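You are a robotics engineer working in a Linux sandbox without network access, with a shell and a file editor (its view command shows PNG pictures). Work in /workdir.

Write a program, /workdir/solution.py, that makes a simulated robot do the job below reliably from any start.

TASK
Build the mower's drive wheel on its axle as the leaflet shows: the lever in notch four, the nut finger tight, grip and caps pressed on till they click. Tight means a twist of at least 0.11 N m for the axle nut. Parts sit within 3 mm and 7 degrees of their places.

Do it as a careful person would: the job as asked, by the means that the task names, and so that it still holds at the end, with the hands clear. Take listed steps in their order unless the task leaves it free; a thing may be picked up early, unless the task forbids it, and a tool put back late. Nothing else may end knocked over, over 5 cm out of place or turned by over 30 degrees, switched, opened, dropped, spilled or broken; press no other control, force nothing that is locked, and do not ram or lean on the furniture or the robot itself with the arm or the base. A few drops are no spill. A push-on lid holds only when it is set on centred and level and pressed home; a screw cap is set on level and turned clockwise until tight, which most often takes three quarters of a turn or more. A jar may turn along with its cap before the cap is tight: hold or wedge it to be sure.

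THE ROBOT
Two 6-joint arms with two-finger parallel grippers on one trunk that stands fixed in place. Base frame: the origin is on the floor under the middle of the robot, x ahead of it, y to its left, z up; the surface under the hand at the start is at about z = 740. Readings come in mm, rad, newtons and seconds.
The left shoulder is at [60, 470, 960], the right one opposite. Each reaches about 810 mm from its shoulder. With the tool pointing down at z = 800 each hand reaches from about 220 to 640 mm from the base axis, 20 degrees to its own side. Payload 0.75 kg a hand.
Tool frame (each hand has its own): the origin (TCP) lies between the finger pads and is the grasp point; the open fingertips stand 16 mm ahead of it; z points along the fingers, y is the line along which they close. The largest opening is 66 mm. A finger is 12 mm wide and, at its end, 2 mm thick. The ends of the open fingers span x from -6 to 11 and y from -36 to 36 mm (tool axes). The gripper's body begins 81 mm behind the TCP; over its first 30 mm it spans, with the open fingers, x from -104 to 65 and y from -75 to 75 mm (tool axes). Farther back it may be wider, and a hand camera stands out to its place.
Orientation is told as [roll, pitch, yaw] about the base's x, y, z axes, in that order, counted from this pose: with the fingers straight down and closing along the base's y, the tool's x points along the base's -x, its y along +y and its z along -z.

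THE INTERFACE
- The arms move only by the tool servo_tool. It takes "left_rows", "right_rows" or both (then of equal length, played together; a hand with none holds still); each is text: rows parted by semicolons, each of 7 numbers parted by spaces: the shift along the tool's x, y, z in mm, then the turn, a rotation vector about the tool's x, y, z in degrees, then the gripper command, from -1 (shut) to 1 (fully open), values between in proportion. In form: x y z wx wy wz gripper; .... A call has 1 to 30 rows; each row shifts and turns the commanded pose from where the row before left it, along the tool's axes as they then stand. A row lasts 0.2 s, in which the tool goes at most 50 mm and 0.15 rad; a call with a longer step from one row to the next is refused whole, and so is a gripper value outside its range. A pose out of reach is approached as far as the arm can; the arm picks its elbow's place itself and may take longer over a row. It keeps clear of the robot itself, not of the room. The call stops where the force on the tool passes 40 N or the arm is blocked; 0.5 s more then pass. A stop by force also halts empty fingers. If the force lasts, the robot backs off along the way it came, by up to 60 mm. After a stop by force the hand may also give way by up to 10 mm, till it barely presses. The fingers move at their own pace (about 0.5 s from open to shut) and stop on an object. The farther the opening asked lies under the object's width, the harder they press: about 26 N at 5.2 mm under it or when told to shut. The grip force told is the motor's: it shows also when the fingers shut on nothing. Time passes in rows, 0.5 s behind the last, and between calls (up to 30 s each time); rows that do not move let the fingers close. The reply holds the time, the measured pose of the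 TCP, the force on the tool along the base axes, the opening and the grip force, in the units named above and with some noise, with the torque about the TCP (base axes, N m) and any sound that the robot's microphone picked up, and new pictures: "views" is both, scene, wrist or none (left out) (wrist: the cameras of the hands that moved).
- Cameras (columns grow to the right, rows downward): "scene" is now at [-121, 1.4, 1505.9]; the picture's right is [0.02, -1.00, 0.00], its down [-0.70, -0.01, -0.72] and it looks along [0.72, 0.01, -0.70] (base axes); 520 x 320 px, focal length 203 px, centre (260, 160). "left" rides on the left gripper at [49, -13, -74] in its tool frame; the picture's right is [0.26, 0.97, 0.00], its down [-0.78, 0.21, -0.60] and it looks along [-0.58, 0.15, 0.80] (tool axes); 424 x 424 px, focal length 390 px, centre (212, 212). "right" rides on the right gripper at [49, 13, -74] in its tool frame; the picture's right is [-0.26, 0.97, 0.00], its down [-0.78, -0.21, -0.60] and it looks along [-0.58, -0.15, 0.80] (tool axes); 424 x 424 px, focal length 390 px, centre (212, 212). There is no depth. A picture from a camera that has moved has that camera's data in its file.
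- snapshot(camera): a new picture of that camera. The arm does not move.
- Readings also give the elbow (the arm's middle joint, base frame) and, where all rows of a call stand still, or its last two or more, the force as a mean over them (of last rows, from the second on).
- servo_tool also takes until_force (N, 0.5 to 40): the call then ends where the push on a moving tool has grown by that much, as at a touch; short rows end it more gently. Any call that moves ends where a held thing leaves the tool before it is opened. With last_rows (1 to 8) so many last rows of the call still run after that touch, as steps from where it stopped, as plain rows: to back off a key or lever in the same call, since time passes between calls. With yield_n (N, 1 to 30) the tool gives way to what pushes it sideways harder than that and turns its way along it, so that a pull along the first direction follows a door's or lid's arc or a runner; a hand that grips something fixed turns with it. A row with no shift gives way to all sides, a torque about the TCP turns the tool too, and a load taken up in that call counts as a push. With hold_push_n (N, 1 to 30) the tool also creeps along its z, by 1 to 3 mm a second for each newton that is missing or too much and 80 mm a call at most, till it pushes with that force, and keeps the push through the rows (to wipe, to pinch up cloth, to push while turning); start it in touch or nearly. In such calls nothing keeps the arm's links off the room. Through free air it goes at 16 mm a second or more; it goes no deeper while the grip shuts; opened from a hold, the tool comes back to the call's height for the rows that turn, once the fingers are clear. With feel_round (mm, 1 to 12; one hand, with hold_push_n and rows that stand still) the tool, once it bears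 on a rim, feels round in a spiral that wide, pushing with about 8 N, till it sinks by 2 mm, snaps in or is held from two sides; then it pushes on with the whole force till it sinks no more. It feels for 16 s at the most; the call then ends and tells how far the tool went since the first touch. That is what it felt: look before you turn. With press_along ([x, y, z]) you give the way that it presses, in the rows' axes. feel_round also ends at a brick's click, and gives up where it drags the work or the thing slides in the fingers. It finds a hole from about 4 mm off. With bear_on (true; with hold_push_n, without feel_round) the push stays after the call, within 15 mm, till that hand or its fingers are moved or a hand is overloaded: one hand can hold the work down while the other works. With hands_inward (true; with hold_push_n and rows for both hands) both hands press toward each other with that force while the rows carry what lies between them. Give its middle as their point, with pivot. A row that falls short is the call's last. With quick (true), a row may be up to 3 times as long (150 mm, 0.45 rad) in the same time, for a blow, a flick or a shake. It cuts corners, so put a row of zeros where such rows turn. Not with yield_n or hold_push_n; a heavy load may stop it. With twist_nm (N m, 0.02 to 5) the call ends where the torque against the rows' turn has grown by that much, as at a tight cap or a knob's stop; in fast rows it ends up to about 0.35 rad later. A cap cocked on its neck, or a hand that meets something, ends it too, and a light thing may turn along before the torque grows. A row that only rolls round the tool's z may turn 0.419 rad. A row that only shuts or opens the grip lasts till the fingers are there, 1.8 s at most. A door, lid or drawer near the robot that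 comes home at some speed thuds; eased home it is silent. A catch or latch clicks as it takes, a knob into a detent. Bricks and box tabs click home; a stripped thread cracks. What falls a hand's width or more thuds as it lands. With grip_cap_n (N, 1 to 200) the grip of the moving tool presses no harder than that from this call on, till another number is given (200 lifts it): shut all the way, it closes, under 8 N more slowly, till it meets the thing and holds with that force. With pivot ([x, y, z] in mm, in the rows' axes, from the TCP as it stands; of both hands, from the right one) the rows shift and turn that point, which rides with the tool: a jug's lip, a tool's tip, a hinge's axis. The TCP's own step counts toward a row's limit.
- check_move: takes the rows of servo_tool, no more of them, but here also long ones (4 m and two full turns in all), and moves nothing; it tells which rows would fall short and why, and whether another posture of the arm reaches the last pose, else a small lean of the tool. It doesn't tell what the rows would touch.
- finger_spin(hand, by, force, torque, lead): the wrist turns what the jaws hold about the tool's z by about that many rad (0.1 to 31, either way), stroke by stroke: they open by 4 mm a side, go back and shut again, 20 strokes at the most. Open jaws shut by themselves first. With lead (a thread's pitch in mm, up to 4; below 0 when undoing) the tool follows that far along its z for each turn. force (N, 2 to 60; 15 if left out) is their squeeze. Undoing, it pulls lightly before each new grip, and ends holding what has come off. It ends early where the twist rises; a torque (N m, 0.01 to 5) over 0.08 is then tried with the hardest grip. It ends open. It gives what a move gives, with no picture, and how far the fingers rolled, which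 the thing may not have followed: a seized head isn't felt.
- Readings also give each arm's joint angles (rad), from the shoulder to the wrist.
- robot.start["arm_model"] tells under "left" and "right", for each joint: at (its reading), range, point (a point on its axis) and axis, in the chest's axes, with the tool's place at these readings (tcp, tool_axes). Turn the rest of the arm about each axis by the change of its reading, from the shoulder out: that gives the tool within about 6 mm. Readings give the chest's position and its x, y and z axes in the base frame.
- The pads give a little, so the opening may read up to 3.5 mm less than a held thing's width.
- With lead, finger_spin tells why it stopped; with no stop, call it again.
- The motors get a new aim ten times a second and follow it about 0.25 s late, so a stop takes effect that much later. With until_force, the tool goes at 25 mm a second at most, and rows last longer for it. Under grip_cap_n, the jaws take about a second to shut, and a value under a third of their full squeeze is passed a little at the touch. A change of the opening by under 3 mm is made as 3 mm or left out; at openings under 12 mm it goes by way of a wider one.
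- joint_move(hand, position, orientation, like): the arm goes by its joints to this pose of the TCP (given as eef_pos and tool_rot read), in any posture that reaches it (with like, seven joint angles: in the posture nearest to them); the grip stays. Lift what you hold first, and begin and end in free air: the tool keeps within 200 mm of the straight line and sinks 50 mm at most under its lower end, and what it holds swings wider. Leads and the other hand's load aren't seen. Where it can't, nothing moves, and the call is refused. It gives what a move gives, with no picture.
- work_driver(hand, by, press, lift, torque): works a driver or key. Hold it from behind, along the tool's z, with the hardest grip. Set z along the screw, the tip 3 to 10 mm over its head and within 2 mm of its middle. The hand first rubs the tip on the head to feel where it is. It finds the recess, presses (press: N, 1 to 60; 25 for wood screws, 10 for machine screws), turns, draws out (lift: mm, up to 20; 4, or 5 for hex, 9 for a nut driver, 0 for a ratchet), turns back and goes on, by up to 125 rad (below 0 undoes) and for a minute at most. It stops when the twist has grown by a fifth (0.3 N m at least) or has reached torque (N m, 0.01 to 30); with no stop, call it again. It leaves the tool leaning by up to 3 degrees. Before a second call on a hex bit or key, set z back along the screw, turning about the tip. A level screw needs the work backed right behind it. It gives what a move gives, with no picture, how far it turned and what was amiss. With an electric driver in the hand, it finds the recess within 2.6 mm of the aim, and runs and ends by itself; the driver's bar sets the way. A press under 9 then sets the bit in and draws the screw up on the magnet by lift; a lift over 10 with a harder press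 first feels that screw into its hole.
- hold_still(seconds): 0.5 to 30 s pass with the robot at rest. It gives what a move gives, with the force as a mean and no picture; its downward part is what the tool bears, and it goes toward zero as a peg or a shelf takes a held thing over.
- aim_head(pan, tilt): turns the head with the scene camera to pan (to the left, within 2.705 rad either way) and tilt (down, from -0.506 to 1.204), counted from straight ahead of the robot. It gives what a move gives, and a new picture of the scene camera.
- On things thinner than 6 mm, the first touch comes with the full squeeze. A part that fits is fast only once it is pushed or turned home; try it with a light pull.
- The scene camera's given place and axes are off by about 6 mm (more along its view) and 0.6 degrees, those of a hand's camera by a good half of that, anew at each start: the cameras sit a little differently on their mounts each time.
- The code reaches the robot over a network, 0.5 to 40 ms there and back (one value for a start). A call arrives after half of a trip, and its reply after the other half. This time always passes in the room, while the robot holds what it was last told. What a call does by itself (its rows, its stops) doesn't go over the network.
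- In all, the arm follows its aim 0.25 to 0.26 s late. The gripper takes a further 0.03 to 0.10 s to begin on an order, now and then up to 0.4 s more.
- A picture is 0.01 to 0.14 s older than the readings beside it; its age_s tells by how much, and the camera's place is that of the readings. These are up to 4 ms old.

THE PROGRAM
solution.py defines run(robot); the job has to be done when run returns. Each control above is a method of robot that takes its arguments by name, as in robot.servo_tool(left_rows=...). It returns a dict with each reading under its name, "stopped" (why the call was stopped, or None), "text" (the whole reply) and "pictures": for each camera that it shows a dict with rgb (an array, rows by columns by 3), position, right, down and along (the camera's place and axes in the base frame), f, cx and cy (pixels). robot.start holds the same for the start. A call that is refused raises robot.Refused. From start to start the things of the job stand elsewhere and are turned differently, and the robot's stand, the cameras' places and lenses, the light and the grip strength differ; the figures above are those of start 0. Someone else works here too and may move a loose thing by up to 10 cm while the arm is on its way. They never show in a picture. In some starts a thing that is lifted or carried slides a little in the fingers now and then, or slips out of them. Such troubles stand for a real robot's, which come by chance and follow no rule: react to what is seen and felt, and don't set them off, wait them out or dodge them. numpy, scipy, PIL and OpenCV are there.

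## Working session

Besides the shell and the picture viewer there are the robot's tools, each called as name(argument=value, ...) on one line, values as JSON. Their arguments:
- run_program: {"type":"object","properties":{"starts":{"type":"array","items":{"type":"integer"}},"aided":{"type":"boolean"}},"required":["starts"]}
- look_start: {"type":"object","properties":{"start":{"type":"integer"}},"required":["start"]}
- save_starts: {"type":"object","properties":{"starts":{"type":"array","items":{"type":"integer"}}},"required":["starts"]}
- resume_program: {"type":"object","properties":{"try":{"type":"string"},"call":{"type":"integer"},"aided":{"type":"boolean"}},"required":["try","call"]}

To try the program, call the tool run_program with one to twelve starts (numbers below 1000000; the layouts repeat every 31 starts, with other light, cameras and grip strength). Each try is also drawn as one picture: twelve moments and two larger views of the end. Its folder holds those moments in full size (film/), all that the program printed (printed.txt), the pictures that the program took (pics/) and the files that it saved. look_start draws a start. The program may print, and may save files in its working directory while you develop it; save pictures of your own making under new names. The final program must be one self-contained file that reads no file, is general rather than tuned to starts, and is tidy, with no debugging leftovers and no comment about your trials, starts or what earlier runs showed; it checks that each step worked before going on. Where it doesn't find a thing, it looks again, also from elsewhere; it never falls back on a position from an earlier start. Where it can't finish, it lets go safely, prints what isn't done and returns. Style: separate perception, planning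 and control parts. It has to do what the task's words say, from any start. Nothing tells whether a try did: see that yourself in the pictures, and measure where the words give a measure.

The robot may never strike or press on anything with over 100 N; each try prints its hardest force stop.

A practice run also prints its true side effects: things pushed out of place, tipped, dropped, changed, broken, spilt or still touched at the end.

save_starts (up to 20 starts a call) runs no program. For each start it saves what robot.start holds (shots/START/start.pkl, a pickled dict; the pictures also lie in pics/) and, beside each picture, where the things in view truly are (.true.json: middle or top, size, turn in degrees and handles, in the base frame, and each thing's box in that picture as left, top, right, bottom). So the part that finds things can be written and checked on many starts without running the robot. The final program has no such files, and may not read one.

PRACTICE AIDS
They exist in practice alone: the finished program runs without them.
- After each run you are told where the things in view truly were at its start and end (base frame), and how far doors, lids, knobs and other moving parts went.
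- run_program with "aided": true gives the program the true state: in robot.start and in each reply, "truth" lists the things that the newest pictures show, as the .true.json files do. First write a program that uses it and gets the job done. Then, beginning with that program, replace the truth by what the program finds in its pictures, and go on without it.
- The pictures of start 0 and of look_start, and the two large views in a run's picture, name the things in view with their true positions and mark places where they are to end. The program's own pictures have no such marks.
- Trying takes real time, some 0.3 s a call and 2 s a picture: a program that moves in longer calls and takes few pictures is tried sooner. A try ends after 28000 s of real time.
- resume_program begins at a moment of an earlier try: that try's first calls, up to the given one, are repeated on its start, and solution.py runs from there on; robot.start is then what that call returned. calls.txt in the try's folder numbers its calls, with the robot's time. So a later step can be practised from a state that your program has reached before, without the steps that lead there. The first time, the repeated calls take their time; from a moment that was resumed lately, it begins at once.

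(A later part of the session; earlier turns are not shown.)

```bash
cd /workdir && sed -n 1,640p /tmp/final.py
```

```text
"""Builds the mower's drive wheel on its axle, step by step as the leaflet shows.

Units are mm, rad and N. Poses are 4 x 4 matrices. The parts of this file:
geometry, shapes, perception, planning, control, and the job itself.
"""
import math
import re
from contextlib import suppress
from dataclasses import dataclass, field, replace
from functools import cache, cached_property, lru_cache, partial, reduce

import cv2
import numpy as np
from numpy.lib.stride_tricks import sliding_window_view
from scipy.linalg import block_diag
from scipy.spatial import ConvexHull, cKDTree

TABLE = 740.0
TURN = 2 * math.pi
UP = np.array([0.0, 0.0, 1.0])
HANDS = ("left", "right")


# ====================================================================== geometry

def norm(v):
    return float(np.linalg.norm(v))


def unit(v):
    v = np.asarray(v, float)
    return v / np.maximum(np.linalg.norm(v, axis=-1, keepdims=True), 1e-12)


def wrap(angle, period=TURN):
    return (angle + period / 2) % period - period / 2


def rotation(vector):
    return cv2.Rodrigues(np.array(vector, float))[0]


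def rotvec(R):
    skew = np.array([R[2, 1] - R[1, 2], R[0, 2] - R[2, 0], R[1, 0] - R[0, 1]]) / 2
    sine, cosine = norm(skew), (np.trace(R) - 1) / 2
    if sine < 1e-4 and cosine < 0:
        return cv2.Rodrigues(np.ascontiguousarray(R))[0].ravel()
    return skew * (math.atan2(sine, cosine) / sine if sine > 1e-12 else 1.0)


def turn_about(axis, angle):
    """Rotations about a coordinate axis, for one angle or an array of them."""
    i, j = (axis + 1) % 3, (axis + 2) % 3
    R = np.zeros(np.shape(angle) + (3, 3))
    R[..., axis, axis] = 1
    R[..., i, i] = R[..., j, j] = np.cos(angle)
    R[..., j, i] = np.sin(angle)
    R[..., i, j] = -R[..., j, i]
    return R


turn_x, turn_y, turn_z = (partial(turn_about, axis) for axis in range(3))


def pose(position=(0, 0, 0), R=np.eye(3)):
    T = np.zeros(np.broadcast_shapes(np.shape(position)[:-1], R.shape[:-2]) + (4, 4))
    T[..., :3, :3], T[..., :3, 3], T[..., 3, 3] = R, position, 1
    return T


def inverse(T):
    return pose(-T[:3, :3].T @ T[:3, 3], T[:3, :3].T)


def carry(T, points):
    shift = T[..., None, :3, 3] if T.ndim > 2 else T[:3, 3]
    return np.asarray(points, float) @ np.swapaxes(T[..., :3, :3], -1, -2) + shift


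def nudged(T, step):
    """T shifted by step[:3] and turned about its own origin by step[3:]."""
    return pose(T[:3, 3] + step[:3], rotation(step[3:]) @ T[:3, :3])


def offset(T, origin):
    """The step that takes the pose origin to T."""
    return np.r_[T[:3, 3] - origin[:3, 3], rotvec(T[:3, :3] @ origin[:3, :3].T)]


def shifted(T, shift):
    return pose(T[..., :3, 3] + shift, T[..., :3, :3])


def heading(T):
    return math.atan2(T[1, 0], T[0, 0])


def levelled(T):
    return pose(T[:3, 3], turn_z(heading(T)))


def angle_between(a, b):
    return math.acos(min(1.0, max(-1.0, float(unit(a) @ unit(b)))))


def tilt_of(T):
    return angle_between(T[:3, 2], UP)


def swing(a, b):
    """The shortest rotation that takes direction a to direction b."""
    return rotation(unit(np.cross(a, b)) * angle_between(a, b))


def arc(radius, first, last, count, centre=(0, 0)):
    angles = np.radians(np.linspace(first, last, count))
    return np.c_[np.cos(angles), np.sin(angles)] * radius + centre


def grid(*axes):
    """All combinations of the values on some axes, as one flat array per axis."""
    return [values.ravel() for values in np.meshgrid(*axes, indexing="ij")]


def tool_axes(yaw, lean=0.0):
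    """Fingers down, closing level; `lean` swings the fingertips toward the heading `yaw`."""
    return turn_z(yaw) @ turn_y(math.pi - lean)


class Linkage:
    """Kinematics of one arm: yaw, two pitch joints and a roll-pitch-roll wrist. Zero points straight up."""

    def __init__(self, model, chest):
        point, at = np.array(model["point"], float), model["at"]
        self.shoulder = np.round(point[1] + chest)
        upper = point[3] - point[1]
        self.upper, self.fore = norm(upper), norm(point[5] - point[3])
        self.hand = norm(np.array(model["tcp"]) - point[5])
        self.crank = math.atan2(upper[:2] @ unit((point[5] - point[1])[:2]), upper[2]) - at[1]

    def chain(self, q):
        """The tool's pose, and a point on each joint's axis with that axis."""
        q = np.moveaxis(q, -1, 0)
        base = turn_z(q[0])
        fore = base @ turn_y(q[1] + q[2])
        rolled = fore @ turn_z(q[3])
        R = rolled @ turn_y(q[4]) @ turn_z(q[5])
        elbow = self.shoulder + (base @ turn_y(q[1] + self.crank))[..., 2] * self.upper
        wrist = elbow + fore[..., 2] * self.fore
        points = self.shoulder, self.shoulder, elbow, wrist, wrist, wrist
        axes = UP, base[..., 1], base[..., 1], fore[..., 2], rolled[..., 1], R[..., 2]
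        return pose(wrist + R[..., 2] * self.hand, R), points, axes

    def tool(self, q):
        return self.chain(q)[0]

    def rates(self, q, point=None):
        """How a point that rides with the tool shifts and turns with each joint."""
        T, points, axes = self.chain(q)
        point = T[:3, 3] if point is None else point
        return np.vstack([np.cross(axes, point - np.array(points)).T, np.transpose(axes)])

    def joints(self, T, least_bend=0.0):
        """The joint angles for tool poses; beyond reach, those of the arm with the least bend of its elbow."""
        x, y, z = np.moveaxis(T[..., :3, 3] - T[..., :3, 2] * self.hand - self.shoulder, -1, 0)
        out, yaw = np.hypot(x, y), np.arctan2(y, x)
        cosine = (out * out + z * z - self.upper ** 2 - self.fore ** 2) / (2 * self.upper * self.fore)
        bend = np.arccos(np.clip(cosine, -1, math.cos(least_bend)))
        raised = np.arctan2(out, z) - np.arctan2(self.fore * np.sin(bend), self.upper + self.fore * np.cos(bend))
        M = turn_y(-raised - bend) @ turn_z(-yaw) @ T[..., :3, :3]
        return np.stack([yaw, raised - self.crank, bend + self.crank, np.arctan2(M[..., 1, 2], M[..., 0, 2]),
                         np.arccos(np.clip(M[..., 2, 2], -1, 1)), np.arctan2(M[..., 2, 1], -M[..., 2, 0])], -1)

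    def bearing(self, point):
        return math.atan2(point[1] - self.shoulder[1], point[0] - self.shoulder[0])


# ====================================================================== shapes

NEAR = 0.35


def line_samples(a, b, spacing):
    count = max(1, int(norm(b - a) / spacing + 0.3))
    share = (np.arange(count)[:, None] + 0.5) / count
    return a + (b - a) * share, np.tile(unit(b - a), (count, 1))


def circle_samples(centre, radius, spacing):
    count = int(np.clip(2 * math.pi * radius / spacing, 10, 120))
    angles = np.arange(count) * 2 * math.pi / count
    c, s = np.cos(angles), np.sin(angles)
    return centre + radius * np.c_[c, s, 0 * c], np.c_[-s, c, 0 * c]


class Turned:
    """A solid of revolution about an upright axis, from its (radius, height) profile.

    The profile's corners listed in `faint` give no edges.
    """

    def __init__(self, profile, at=(0, 0), faint=()):
        self.profile = np.array(profile, float)
        self.at = np.array([at[0], at[1], 0.0])
        self.faint = faint

    def edges(self, eye, spacing):
        found = [circle_samples(self.at + z * UP, r, spacing)
                 for i, (r, z) in enumerate(self.profile) if r > 0 and i not in self.faint]
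        eye = eye - self.at
        away, bearing = math.hypot(eye[0], eye[1]), math.atan2(eye[1], eye[0])
        for (r0, z0), (r1, z1) in zip(self.profile, self.profile[1:]):
            if z1 - z0 < 1.5:
                continue
            cosine = (r0 + (r1 - r0) / (z1 - z0) * (eye[2] - z0)) / max(away, 1e-6)
            if abs(cosine) < 1:
                for side in (-1, 1):
                    angle = bearing + side * math.acos(cosine)
                    out = np.array([math.cos(angle), math.sin(angle), 0.0])
                    found.append(line_samples(self.at + out * r0 + z0 * UP,
                                              self.at + out * r1 + z1 * UP, spacing))
        return found

    def hit(self, origin, ray):
        """How far each ray goes till it meets the solid."""
        o, d = (origin - self.at)[:, None, :], ray[:, None, :]
        (r0, z0), (r1, z1) = self.profile[:-1].T, self.profile[1:].T
        dr, dz = r1 - r0, np.where(abs(z1 - z0) < 1e-3, 1e-3, z1 - z0)
        base, rate = r0 + dr / dz * (o[..., 2] - z0), dr / dz * d[..., 2]
        a = d[..., 0] ** 2 + d[..., 1] ** 2 - rate ** 2
        b = o[..., 0] * d[..., 0] + o[..., 1] * d[..., 1] - base * rate
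        c = o[..., 0] ** 2 + o[..., 1] ** 2 - base ** 2
        a, square = np.where(abs(a) < 1e-12, 1e-12, a), b * b - a * c
        nearest = np.full(len(ray), np.inf)
        for sign in (-1, 1):
            t = (-b + sign * np.sqrt(np.maximum(square, 0))) / a
            share = (o[..., 2] + t * d[..., 2] - z0) / dz
            real = (square > 0) & (t > NEAR) & (share >= 0) & (share <= 1)
            nearest = np.minimum(nearest, np.where(real, t, np.inf).min(1))
        return nearest


class Slab:
    """A flat piece between two heights, from its outline and its round holes (x, y, radius).

    The upright edges at the corners `ridges` show too; of a plain outline all do.
    """

    GRAIN = 0.2

    def __init__(self, outline, low, high, holes=(), underside=True, ridges=()):
        self.outline, self.low, self.high = np.array(outline, float), low, high
        self.holes, self.ridges = holes, self.outline if len(outline) <= 8 else ridges
        self.levels = (low, high) if underside else (high,)
        self.corner = self.outline.min(0) - 1
        size = np.ceil((self.outline.max(0) + 1 - self.corner) / self.GRAIN).astype(int)
        self.mask = np.zeros(size[::-1], np.uint8)
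        cv2.fillPoly(self.mask, [np.round((self.outline - self.corner) / self.GRAIN).astype(np.int32)], 1)
        for x, y, r in holes:
            centre = np.round(((x, y) - self.corner) / self.GRAIN).astype(int)
            cv2.circle(self.mask, tuple(centre.tolist()), round(r / self.GRAIN), 0, -1)
        self.mask = cv2.erode(self.mask, np.ones((3, 3), np.uint8))

    def edges(self, eye, spacing):
        ring = np.vstack([self.outline, self.outline[:1]])
        way = np.r_[0, np.cumsum(np.linalg.norm(np.diff(ring, axis=0), axis=1))]
        count = max(12, int(way[-1] / spacing))
        at = (np.arange(count) + 0.5) * way[-1] / count
        side = np.searchsorted(way, at) - 1
        along = unit(np.diff(ring, axis=0))[side]
        points = ring[side] + along * (at - way[side])[:, None]
        found = []
        for z in self.levels:
            found.append((np.c_[points, np.full(count, z)], np.c_[along, np.zeros(count)]))
            found += [circle_samples(np.array([x, y, z]), r, spacing) for x, y, r in self.holes]
        return found + [line_samples(np.r_[p, self.low], np.r_[p, self.high], spacing) for p in self.ridges]

    def hit(self, origin, ray):
        rise = np.where(abs(ray[:, 2]) < 1e-3, 1e-3, ray[:, 2])
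        levels = np.linspace(self.low + 0.02, self.high - 0.02, 3 + int(self.high - self.low))
        t = (levels - origin[:, 2:]) / rise[:, None]
        cell = np.round((origin[:, None, :2] + t[..., None] * ray[:, None, :2] - self.corner) / self.GRAIN)
        cell = np.clip(cell, 0, np.array(self.mask.shape[::-1]) - 1).astype(int)
        solid = (self.mask[cell[..., 1], cell[..., 0]] > 0) & (t > NEAR)
        return np.where(solid, t, np.inf).min(1)


class Wedge:
    """The convex hull of some corners; `lines` are the pairs of corners that show as edges."""

    def __init__(self, corners, lines=()):
        self.corners, self.lines = np.array(corners, float), lines
        self.faces = ConvexHull(self.corners).equations

    def edges(self, eye, spacing):
        return [line_samples(self.corners[a], self.corners[b], spacing) for a, b in self.lines]

    def hit(self, origin, ray):
        outside = origin @ self.faces[:, :3].T + self.faces[:, 3] + 0.05
        rate = ray @ self.faces[:, :3].T
        t = -outside / np.where(abs(rate) < 1e-9, 1e-9, rate)
        enter = np.maximum(np.where(rate < 0, t, -np.inf).max(1), NEAR)
        leave = np.where(rate >= 0, t, np.inf).min(1)
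        return np.where(enter < leave, enter, np.inf)


class Placed:
    """A shape at a pose, as one solid of a larger shape."""

    def __init__(self, shape, T):
        self.shape, self.pose = shape, T

    def edges(self, eye, spacing):
        points, tangents = self.shape.edges(self.pose, eye, spacing)
        return [(carry(self.pose, points), tangents @ self.pose[:3, :3].T)]

    def hit(self, origin, ray):
        return self.shape.hit(self.pose, origin, ray)


class Shape:
    """Solids that move together; `frame` is their pose in the shape's own frame."""

    def __init__(self, *solids, frame=np.eye(4)):
        self.solids, self.frame = solids, frame

    def hit(self, T, origin, ray):
        T = T @ self.frame
        origin = carry(inverse(T), np.broadcast_to(origin, ray.shape))
        ray = ray @ T[:3, :3]
        return np.min([solid.hit(origin, ray) for solid in self.solids], axis=0)

    def edges(self, T, eye, spacing):
        """Points on the shape's edges as seen from the eye, and their tangents, in its own frame."""
        eye = carry(inverse(T @ self.frame), eye)
        found = [edge for solid in self.solids for edge in solid.edges(eye, spacing)]
        points, tangents = (np.vstack(column) for column in zip(*found))
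        return carry(self.frame, points), tangents @ self.frame[:3, :3].T


class Round:
    """The room that an upright disc or ring takes, from the table up to `top`."""

    def __init__(self, radius, top, at=(0, 0), inner=-math.inf):
        self.radius, self.top, self.at, self.inner = radius, top, np.array(at, float), inner

    def placed(self, T):
        at = carry(T, [*self.at, self.top])
        return Round(self.radius, at[2], at[:2], self.inner)

    def gaps(self, points):
        out = np.hypot(points[..., 0] - self.at[0], points[..., 1] - self.at[1])
        return np.maximum(np.maximum(out - self.radius, self.inner - out), points[..., 2] - self.top)


class Block:
    """The room that a convex outline takes, from the table up to `top`, less what some planes cut off."""

    def __init__(self, corners, top, cuts=()):
        self.corners, self.top, self.cuts = np.array(corners, float), top, np.reshape(cuts, (-1, 4))
        self.at = self.corners.mean(0)
        self.radius = float(np.linalg.norm(self.corners - self.at, axis=1).max())
        self.sides = ConvexHull(self.corners).equations

    def placed(self, T):
        corners = carry(T, np.c_[self.corners, np.full(len(self.corners), self.top)])
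        return Block(corners[:, :2], corners[:, 2].max(), self.cuts @ inverse(T))

    def gaps(self, points):
        x, y, z = np.moveaxis(points, -1, 0).copy()
        gaps = reduce(np.maximum, (a * x + b * y + c for a, b, c in self.sides), z - self.top)
        return reduce(np.maximum, (a * x + b * y + c * z + d for a, b, c, d in self.cuts), gaps)


def oblong(x0, x1, y0, y1):
    return [(x0, y0), (x1, y0), (x1, y1), (x0, y1)]


def footprint(bulks, margin, spacing):
    """Points of the plane z = 0 that cover some bulks, widened by a margin."""
    points = []
    for bulk in bulks:
        if isinstance(bulk, Round):
            for radius in np.arange(bulk.radius + margin, 0, -spacing):
                points.append(arc(radius, 0, 360, 2 + math.ceil(TURN * radius / spacing), bulk.at)[1:])
        else:
            low, high = bulk.corners.min(0) - margin, bulk.corners.max(0) + margin
            points.append(np.transpose(grid(*(np.linspace(a, b, 1 + math.ceil((b - a) / spacing))
                                              for a, b in zip(low, high)))))
    return np.pad(np.vstack(points), ((0, 0), (0, 1)))


# ====================================================================== the things of the job

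# The fixture's frame: origin on the table under the axle, x toward the middle notch.
PLATE_TOP, PEG_TOP, SHAFT_STEP, SHAFT_TOP, SHOULDER, AXLE_TOP, SHAFT_X = 18.0, 27.1, 51.6, 57.6, 80.0, 95.2, -42.0
PLATE = np.vstack([arc(119.8, -33.7, 33.7, 9), arc(14.0, 42.2, 114.5, 6, (78.4, 71.0)),
                   arc(25.9, 114.5, 245.5, 13, (-48.1, 0)), arc(14.0, -114.5, -42.2, 6, (78.4, -71.0))])
FOOT = oblong(-91.9, 52.2, -61.9, 61.9)
PEGS = arc(107.9, -40, 40, 6)
FIXTURE = Shape(
    Slab(PLATE, 14.5, PLATE_TOP), Slab(FOOT, 0, 5.7, underside=False),
    *(Turned([(4.95, PLATE_TOP), (4.95, 24.7), (3.4, PEG_TOP), (0, PEG_TOP)], peg) for peg in PEGS),
    Turned([(6.2, PLATE_TOP), (6.2, 78.7), (4.9, SHOULDER), (4.9, 93.5), (3.65, AXLE_TOP), (0, AXLE_TOP)]),
    Turned([(5.9, PLATE_TOP), (5.9, 50.2), (4.4, SHAFT_STEP), (4.4, 56.4), (3.5, SHAFT_TOP), (0, SHAFT_TOP)],
           (SHAFT_X, 0), faint=(0,)),
    Turned([(13.7, PLATE_TOP), (13.7, 25.5), (10.5, 25.5), (10.5, PLATE_TOP)], (SHAFT_X, 0), faint=(3,)))
FIXTURE_BULK = [Block(PLATE, PLATE_TOP), Block(FOOT, 10), Round(6.3, AXLE_TOP), Round(6, SHAFT_TOP, (SHAFT_X, 0)),
                Round(13.8, 25.5, (SHAFT_X, 0)), *(Round(5, PEG_TOP, peg) for peg in PEGS)]
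# Far to the sides the table is not searched, so anything may stand there.
OFF_LIMITS = [Block(oblong(560, 1200, -250, 450), 90), Block(oblong(-1200, -560, -250, 450), 90)]
# The leaflet's board leans back from the middle of its lower edge.
BOARD = np.array([(-210, 0, 0), (210, 0, 0), (210, 152, 266), (-210, 152, 266)], float)
BOARD_BULK = Block(oblong(-222, 222, -21, 205), 270, [(0, -0.868, 0.496, -18)])
OWN_STAND = [Block(oblong(-300, 187, -650, 650), 836), Round(65, 1020, (60, 470)), Round(65, 1020, (60, -470))]

OPENING = 66.0
# Cross sections of a finger in the tool's frame: z, the span of x, and the span of y outside the opening.
FINGER = ((16.3, -1.9, 8.2, 0, 1.8), (-40, -21.6, 19.6, 5.2, 25.7), (-50, -25, 23.5, 6, 27), (-62, -25, 23.5, 7, 27))


def finger_shape(opening):
    return Shape(*(Wedge([(x, side * (opening / 2 + y), z) for z, x0, x1, y0, y1 in FINGER
                          for x in (x0, x1) for y in (y0, y1)]) for side in (-1, 1)))


@dataclass(eq=False)
class Kind:
    """A kind of part. Its frame has the origin in the middle of its underside as built in, and z along its bore."""
    name: str
    shape: Shape
    radius: float
    height: float
    level: float              # the height of the edges that show best from above
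    tint: tuple               # least and most red, least and most blue, against the table's colour
    width: float              # across the place where it is held
    low: float                # how far down the fingertips may come
    at: float = 0.0           # where along x it is held
    sides: int = 0            # from how many sides it can be held; 0 for any
    period: float = 0.0       # the least turn about z after which it looks the same; 0 if it is round
    reversible: bool = False
    mouth: float = 0.0        # the radius of the bore's mouth, where that alone tells a cap's ends apart
    bulk: list = None

    def __post_init__(self):
        self.bulk = self.bulk or [Round(self.radius, self.height)]

    @property
    def keyed(self):
        return self.period == TURN

    @property
    def flat(self):
        return self.height < 4

    @property
    def wide(self):
        return self.radius > 50


@dataclass(eq=False)
class Rest:
    """A way for a part to lie on the table: `frame` is its pose above a point of the table."""
    kind: Kind
    frame: np.ndarray
    shape: Shape
    level: float
    period: float
    bulk: list
    stays: bool = False       # the bulk is a stand's, which stays when the part is taken
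    floor: float = 0.0        # the height of what it lies on, if that is the work itself

    @property
    def lying(self):
        return bool(self.frame[2, 2] < 0.5)

    @property
    def middle(self):
        return np.r_[self.bulk[len(self.bulk) // 2].at, self.level]


def ring(radius, bore, height, chamfer=0.0):
    top = [(radius, height), (bore, height)]
    if chamfer:
        top = [(radius, height - chamfer), (radius - chamfer, height), (bore + chamfer, height), (bore, height - chamfer)]
    return Shape(Turned([(radius, 0), *top, (bore, 0), (radius, 0)], faint=(len(top) + 2,)))


def teeth(count, flank):
    tooth = np.array([(r, -half) for r, half in flank] + list(flank[::-1]))
    return np.vstack([tooth @ turn_z(TURN * i / count)[:2, :2].T for i in range(count)])


GREY, BRASS = (0.05, 0.45, -0.1, 0.35), (0.2, 0.8, -1.2, -0.2)
LEVER_POST, LEVER_THICKNESS = 133.3, 7.6
LEVER = Kind(
    "height lever",
    Shape(Slab(np.vstack([arc(14.05, 40, 320, 17), arc(9.05, -90, 90, 9, (133.7, 0))]), 0, LEVER_THICKNESS, [(0, 0, 6.5)]),
          Turned([(4.4, LEVER_THICKNESS), (4.4, 24.9), (3.6, 25.7), (0, 25.7)], (LEVER_POST, 0))),
    143, 26, 7.6, GREY, width=18.1, low=1.0, at=20, sides=2, period=TURN,
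    bulk=[Round(14, 7.6), Block(oblong(0, 143, -9, 9), 7.6), Round(4.5, 26, (LEVER_POST, 0))])
LEVER_BY_POST = replace(LEVER, width=8.8, low=11, at=LEVER_POST, sides=0)
BUSHING = Kind("bronze bushing", ring(9.87, 6.17, 15.9, 0.7), 10, 16, 16, BRASS, width=20, low=8.5, reversible=True)
SHIELD = Kind(
    "dust shield",
    Shape(Slab(arc(57.1, 0, 352.5, 48), 0, 2, [(SHAFT_X, 0, 10.45), (0, 0, 6.55)]),
          Turned([(10.65, 2), (10.65, 14.6), (6.55, 14.6), (6.55, 0)], faint=(3,))),
    57, 15, 2, GREY, width=21.5, low=4.5, period=TURN, bulk=[Round(57, 2), Round(10.8, 15)])
GRIP = Kind(
    "lever grip",
    Shape(Turned([(4.4, 19), (4.4, 1.2), (5.6, 0), (10, 0), (11.05, 1.05), (11.05, 24), (7, 28.2), (0, 28.2)], faint=(0,))),
    11, 28, 26, (0.15, 0.8, -2, -0.1), width=22, low=9, mouth=5.6)
BEARING = Kind(
    "ball bearing",
    Shape(Turned([(13.8, 0), (13.8, 8.5), (11.9, 8.5), (8.85, 8.5), (6.55, 8.5), (6.55, 0), (13.8, 0)], faint=(6,))),
    14, 8.7, 8.5, (0.35, 0.9, -0.1, 0.3), width=28, low=3.5, reversible=True)
BRONZE_WASHER = Kind("bronze washer", ring(11.85, 6.45, 2.9), 12, 3, 3, BRASS, width=24, low=-3.5, reversible=True)
SLEEVE = Kind("spacer sleeve", ring(8.4, 6.45, 19.7), 8.5, 20, 20, (0, 0.33, -0.1, 0.3), width=17, low=9, reversible=True)
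GEAR = Kind(
    "pinion gear",
    Shape(Slab(teeth(14, [(11.3, 1.3), (13.85, 1.25), (15.6, 0.45)]), 0, 13.9, [(0, 0, 6.2)],
               ridges=teeth(14, [(15.6, 0.45)])[::2])),
    15.7, 14, 14, GREY, width=31, low=4, period=TURN / 14, reversible=True)
PINION_CAP = Kind(
    "pinion cap", Shape(Turned([(4.5, 6), (4.5, 0), (8.5, 0), (8.5, 7.4), (7.85, 8.5), (0, 8.5)], faint=(0,))),
    8.5, 8.4, 8, (-0.6, 0.2, 0.3, 1.2), width=17, low=1.8, mouth=4.5)
WHEEL = Kind(
    "drive wheel",
    Shape(Turned([(87, 0), (93, 6), (93, 34), (87, 41), (61.5, 41), (58, 41), (58, 33), (18.65, 33), (18.65, 45),
                  (14.1, 45), (14.1, 39), (8.9, 39), (8.9, 0)], faint=(0, 1, 2, 3, 12))),
    94, 46, 41, GREY, width=37.3, low=37, bulk=[Round(94, 42, inner=57), Round(94, 35), Round(18.7, 45.5)])
STEEL_WASHER = Kind("steel washer", ring(10.75, 5.65, 2.25), 11, 2.3, 2, GREY, width=22, low=-4, reversible=True)
NUT = Kind("axle nut", Shape(Slab(arc(9.6, 0, 300, 6), 0, 9.8, [(0, 0, 5.25)])), 9.8, 10, 10, BRASS,
           width=17, low=1.5, sides=6, period=TURN / 6, reversible=True)
HUB_CAP = Kind(
    "hub cap", Shape(Turned([(19, 30), (19, 0), (22.9, 0), (22.9, 33.6), (19.9, 36.7), (0, 36.7)], faint=(0,))),
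    23, 37, 35, (0.7, 3, -0.4, 0.5), width=46, low=23)


def resting(kind, frame, level, period, bulk, floor=0.0):
    return Rest(kind, frame, Shape(*kind.shape.solids, frame=frame), level, period, bulk, floor=floor)


@cache
def upright(kind):
    return resting(kind, np.eye(4), kind.level, kind.period, kind.bulk)


@cache
def upside_down(kind):
    return resting(kind, pose(kind.height * UP, turn_x(math.pi)), kind.height, kind.period, kind.bulk)


@cache
def on_side(kind):
    """A round part on its side; one with teeth or corners stands on two of them."""
    axis = kind.radius * math.cos(kind.period / 2)
    frame = pose((-kind.height / 2, 0, axis), turn_y(math.pi / 2) @ turn_z(kind.period / 2))
    bulk = [Block(oblong(-kind.height / 2, kind.height / 2, -kind.radius, kind.radius), 2 * axis)]
    return resting(kind, frame, axis + 2, TURN, bulk)


@cache
def lever_on_edge(side):
    frame = pose((0, side * LEVER_THICKNESS / 2, 14), turn_y(0.037) @ turn_x(side * math.pi / 2))
    bulk = [Round(5, 28), Block(oblong(-14, 143, -4, 4), 24), Round(9, 14, (LEVER_POST, -13 * side))]
    return resting(LEVER, frame, 20, TURN, bulk)


def on_stand(kind, neck, peg):
    seat = 14.0
    stand = Turned([(16.9, -seat), (16.9, 3.3 - seat), (neck, 3.3 - seat), (neck, 0), (peg, 0), (peg, 3.7),
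                    (peg - 1.05, 5), (0, 5)], faint=(4,))
    frame = pose(seat * UP)
    return Rest(kind, frame, Shape(stand, *kind.shape.solids, frame=frame), seat + kind.height, 0.0,
                [Round(17, 3.5), Round(neck, seat + 5)], stays=True)


LAID_OUT = [upright(kind) for kind in (WHEEL, SHIELD, LEVER, HUB_CAP, BEARING, GEAR, BUSHING, SLEEVE, PINION_CAP, NUT)]
LAID_OUT += [on_side(GRIP), on_stand(BRONZE_WASHER, 8.1, 5.65), on_stand(STEEL_WASHER, 7.45, 4.7)]


@cache
def raised(rest, floor):
    lift = pose(floor * UP)
    return resting(rest.kind, lift @ rest.frame, rest.level + floor, rest.period,
                   [bulk.placed(lift) for bulk in rest.bulk], floor)


def ways_to_lie(kinds):
    """How parts may lie that have been moved or have fallen: on the table, the plate, the shield or the wheel."""
    kinds = list(dict.fromkeys(kinds))
    small = [kind for kind in kinds if not kind.wide]
    rests = [upright(kind) for kind in kinds] + [on_side(kind) for kind in small]
    rests += [upside_down(kind) for kind in small if not kind.reversible]
    rests += [raised(rest, floor) for rest in rests if not rest.kind.wide for floor in (PLATE_TOP, 28.0, 63.3, 71.3)]
    rests += [lever_on_edge(side) for side in (-1, 1) if LEVER in kinds]
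    return rests + [rest for rest in LAID_OUT if rest.stays and rest.kind in kinds]


@dataclass(eq=False)
class Step:
    """One part of the leaflet, with its seat in the fixture's frame."""
    kind: Kind
    seat: np.ndarray
    ledges: tuple             # the heights of its underside at which it meets something unless it is well centred
    key: float = None         # the height at which it meets something unless it is turned right
    tamp: float = None        # the opening with which the fingertips can press it home
    short: float = 0.0        # how far above its seat the fingers let it go
    tight: bool = False       # it goes home only under pressure
    clicks: bool = False

    @property
    def depth(self):
        """How far above its seat the part is clear of its shaft."""
        return (self.ledges[0] if self.seat[:2, 3].any() else AXLE_TOP) - self.seat[2, 3]


NOTCH_FOUR = turn_z(math.radians(-16))
THREAD_PITCH, FLAT = 1.5, TURN / 6
ON_AXLE, ON_SHAFT = (AXLE_TOP, SHOULDER), (SHAFT_TOP, SHAFT_STEP)
STEPS = [
    Step(LEVER, pose((0, 0, PLATE_TOP), NOTCH_FOUR), ON_AXLE, key=PEG_TOP),
    Step(BUSHING, pose((SHAFT_X, 0, PLATE_TOP)), ON_SHAFT, tamp=14, short=6, tight=True),
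    Step(SHIELD, pose((0, 0, 26)), ON_AXLE, key=34),
    Step(GRIP, pose(NOTCH_FOUR @ (LEVER_POST, 0, 26)), (44,), tamp=0, short=1.5, tight=True, clicks=True),
    Step(BEARING, pose((0, 0, 41)), ON_AXLE, tamp=19, short=34, tight=True),
    Step(BRONZE_WASHER, pose((SHAFT_X, 0, 34)), ON_SHAFT, tamp=16, short=1),
    Step(SLEEVE, pose((0, 0, 50)), ON_AXLE, short=1),
    Step(GEAR, pose((SHAFT_X, 0, 37)), ON_SHAFT),
    Step(PINION_CAP, pose((SHAFT_X, 0, SHAFT_STEP)), (SHAFT_TOP,), tamp=0, short=1.5, tight=True, clicks=True),
    Step(WHEEL, pose((0, 0, 30.3)), (AXLE_TOP, 70), key=45),
    Step(BEARING, pose((0, 0, 70)), ON_AXLE, tamp=18, short=5, tight=True),
    Step(STEEL_WASHER, pose((0, 0, 80)), (AXLE_TOP,), tamp=14, short=12.5),
    Step(NUT, pose((0, 0, 82.4)), (AXLE_TOP,), short=10),
    Step(HUB_CAP, pose((0, 0, 64)), (75,), tamp=0, short=2, tight=True, clicks=True),
]


# ====================================================================== perception: pictures and edge fits
```

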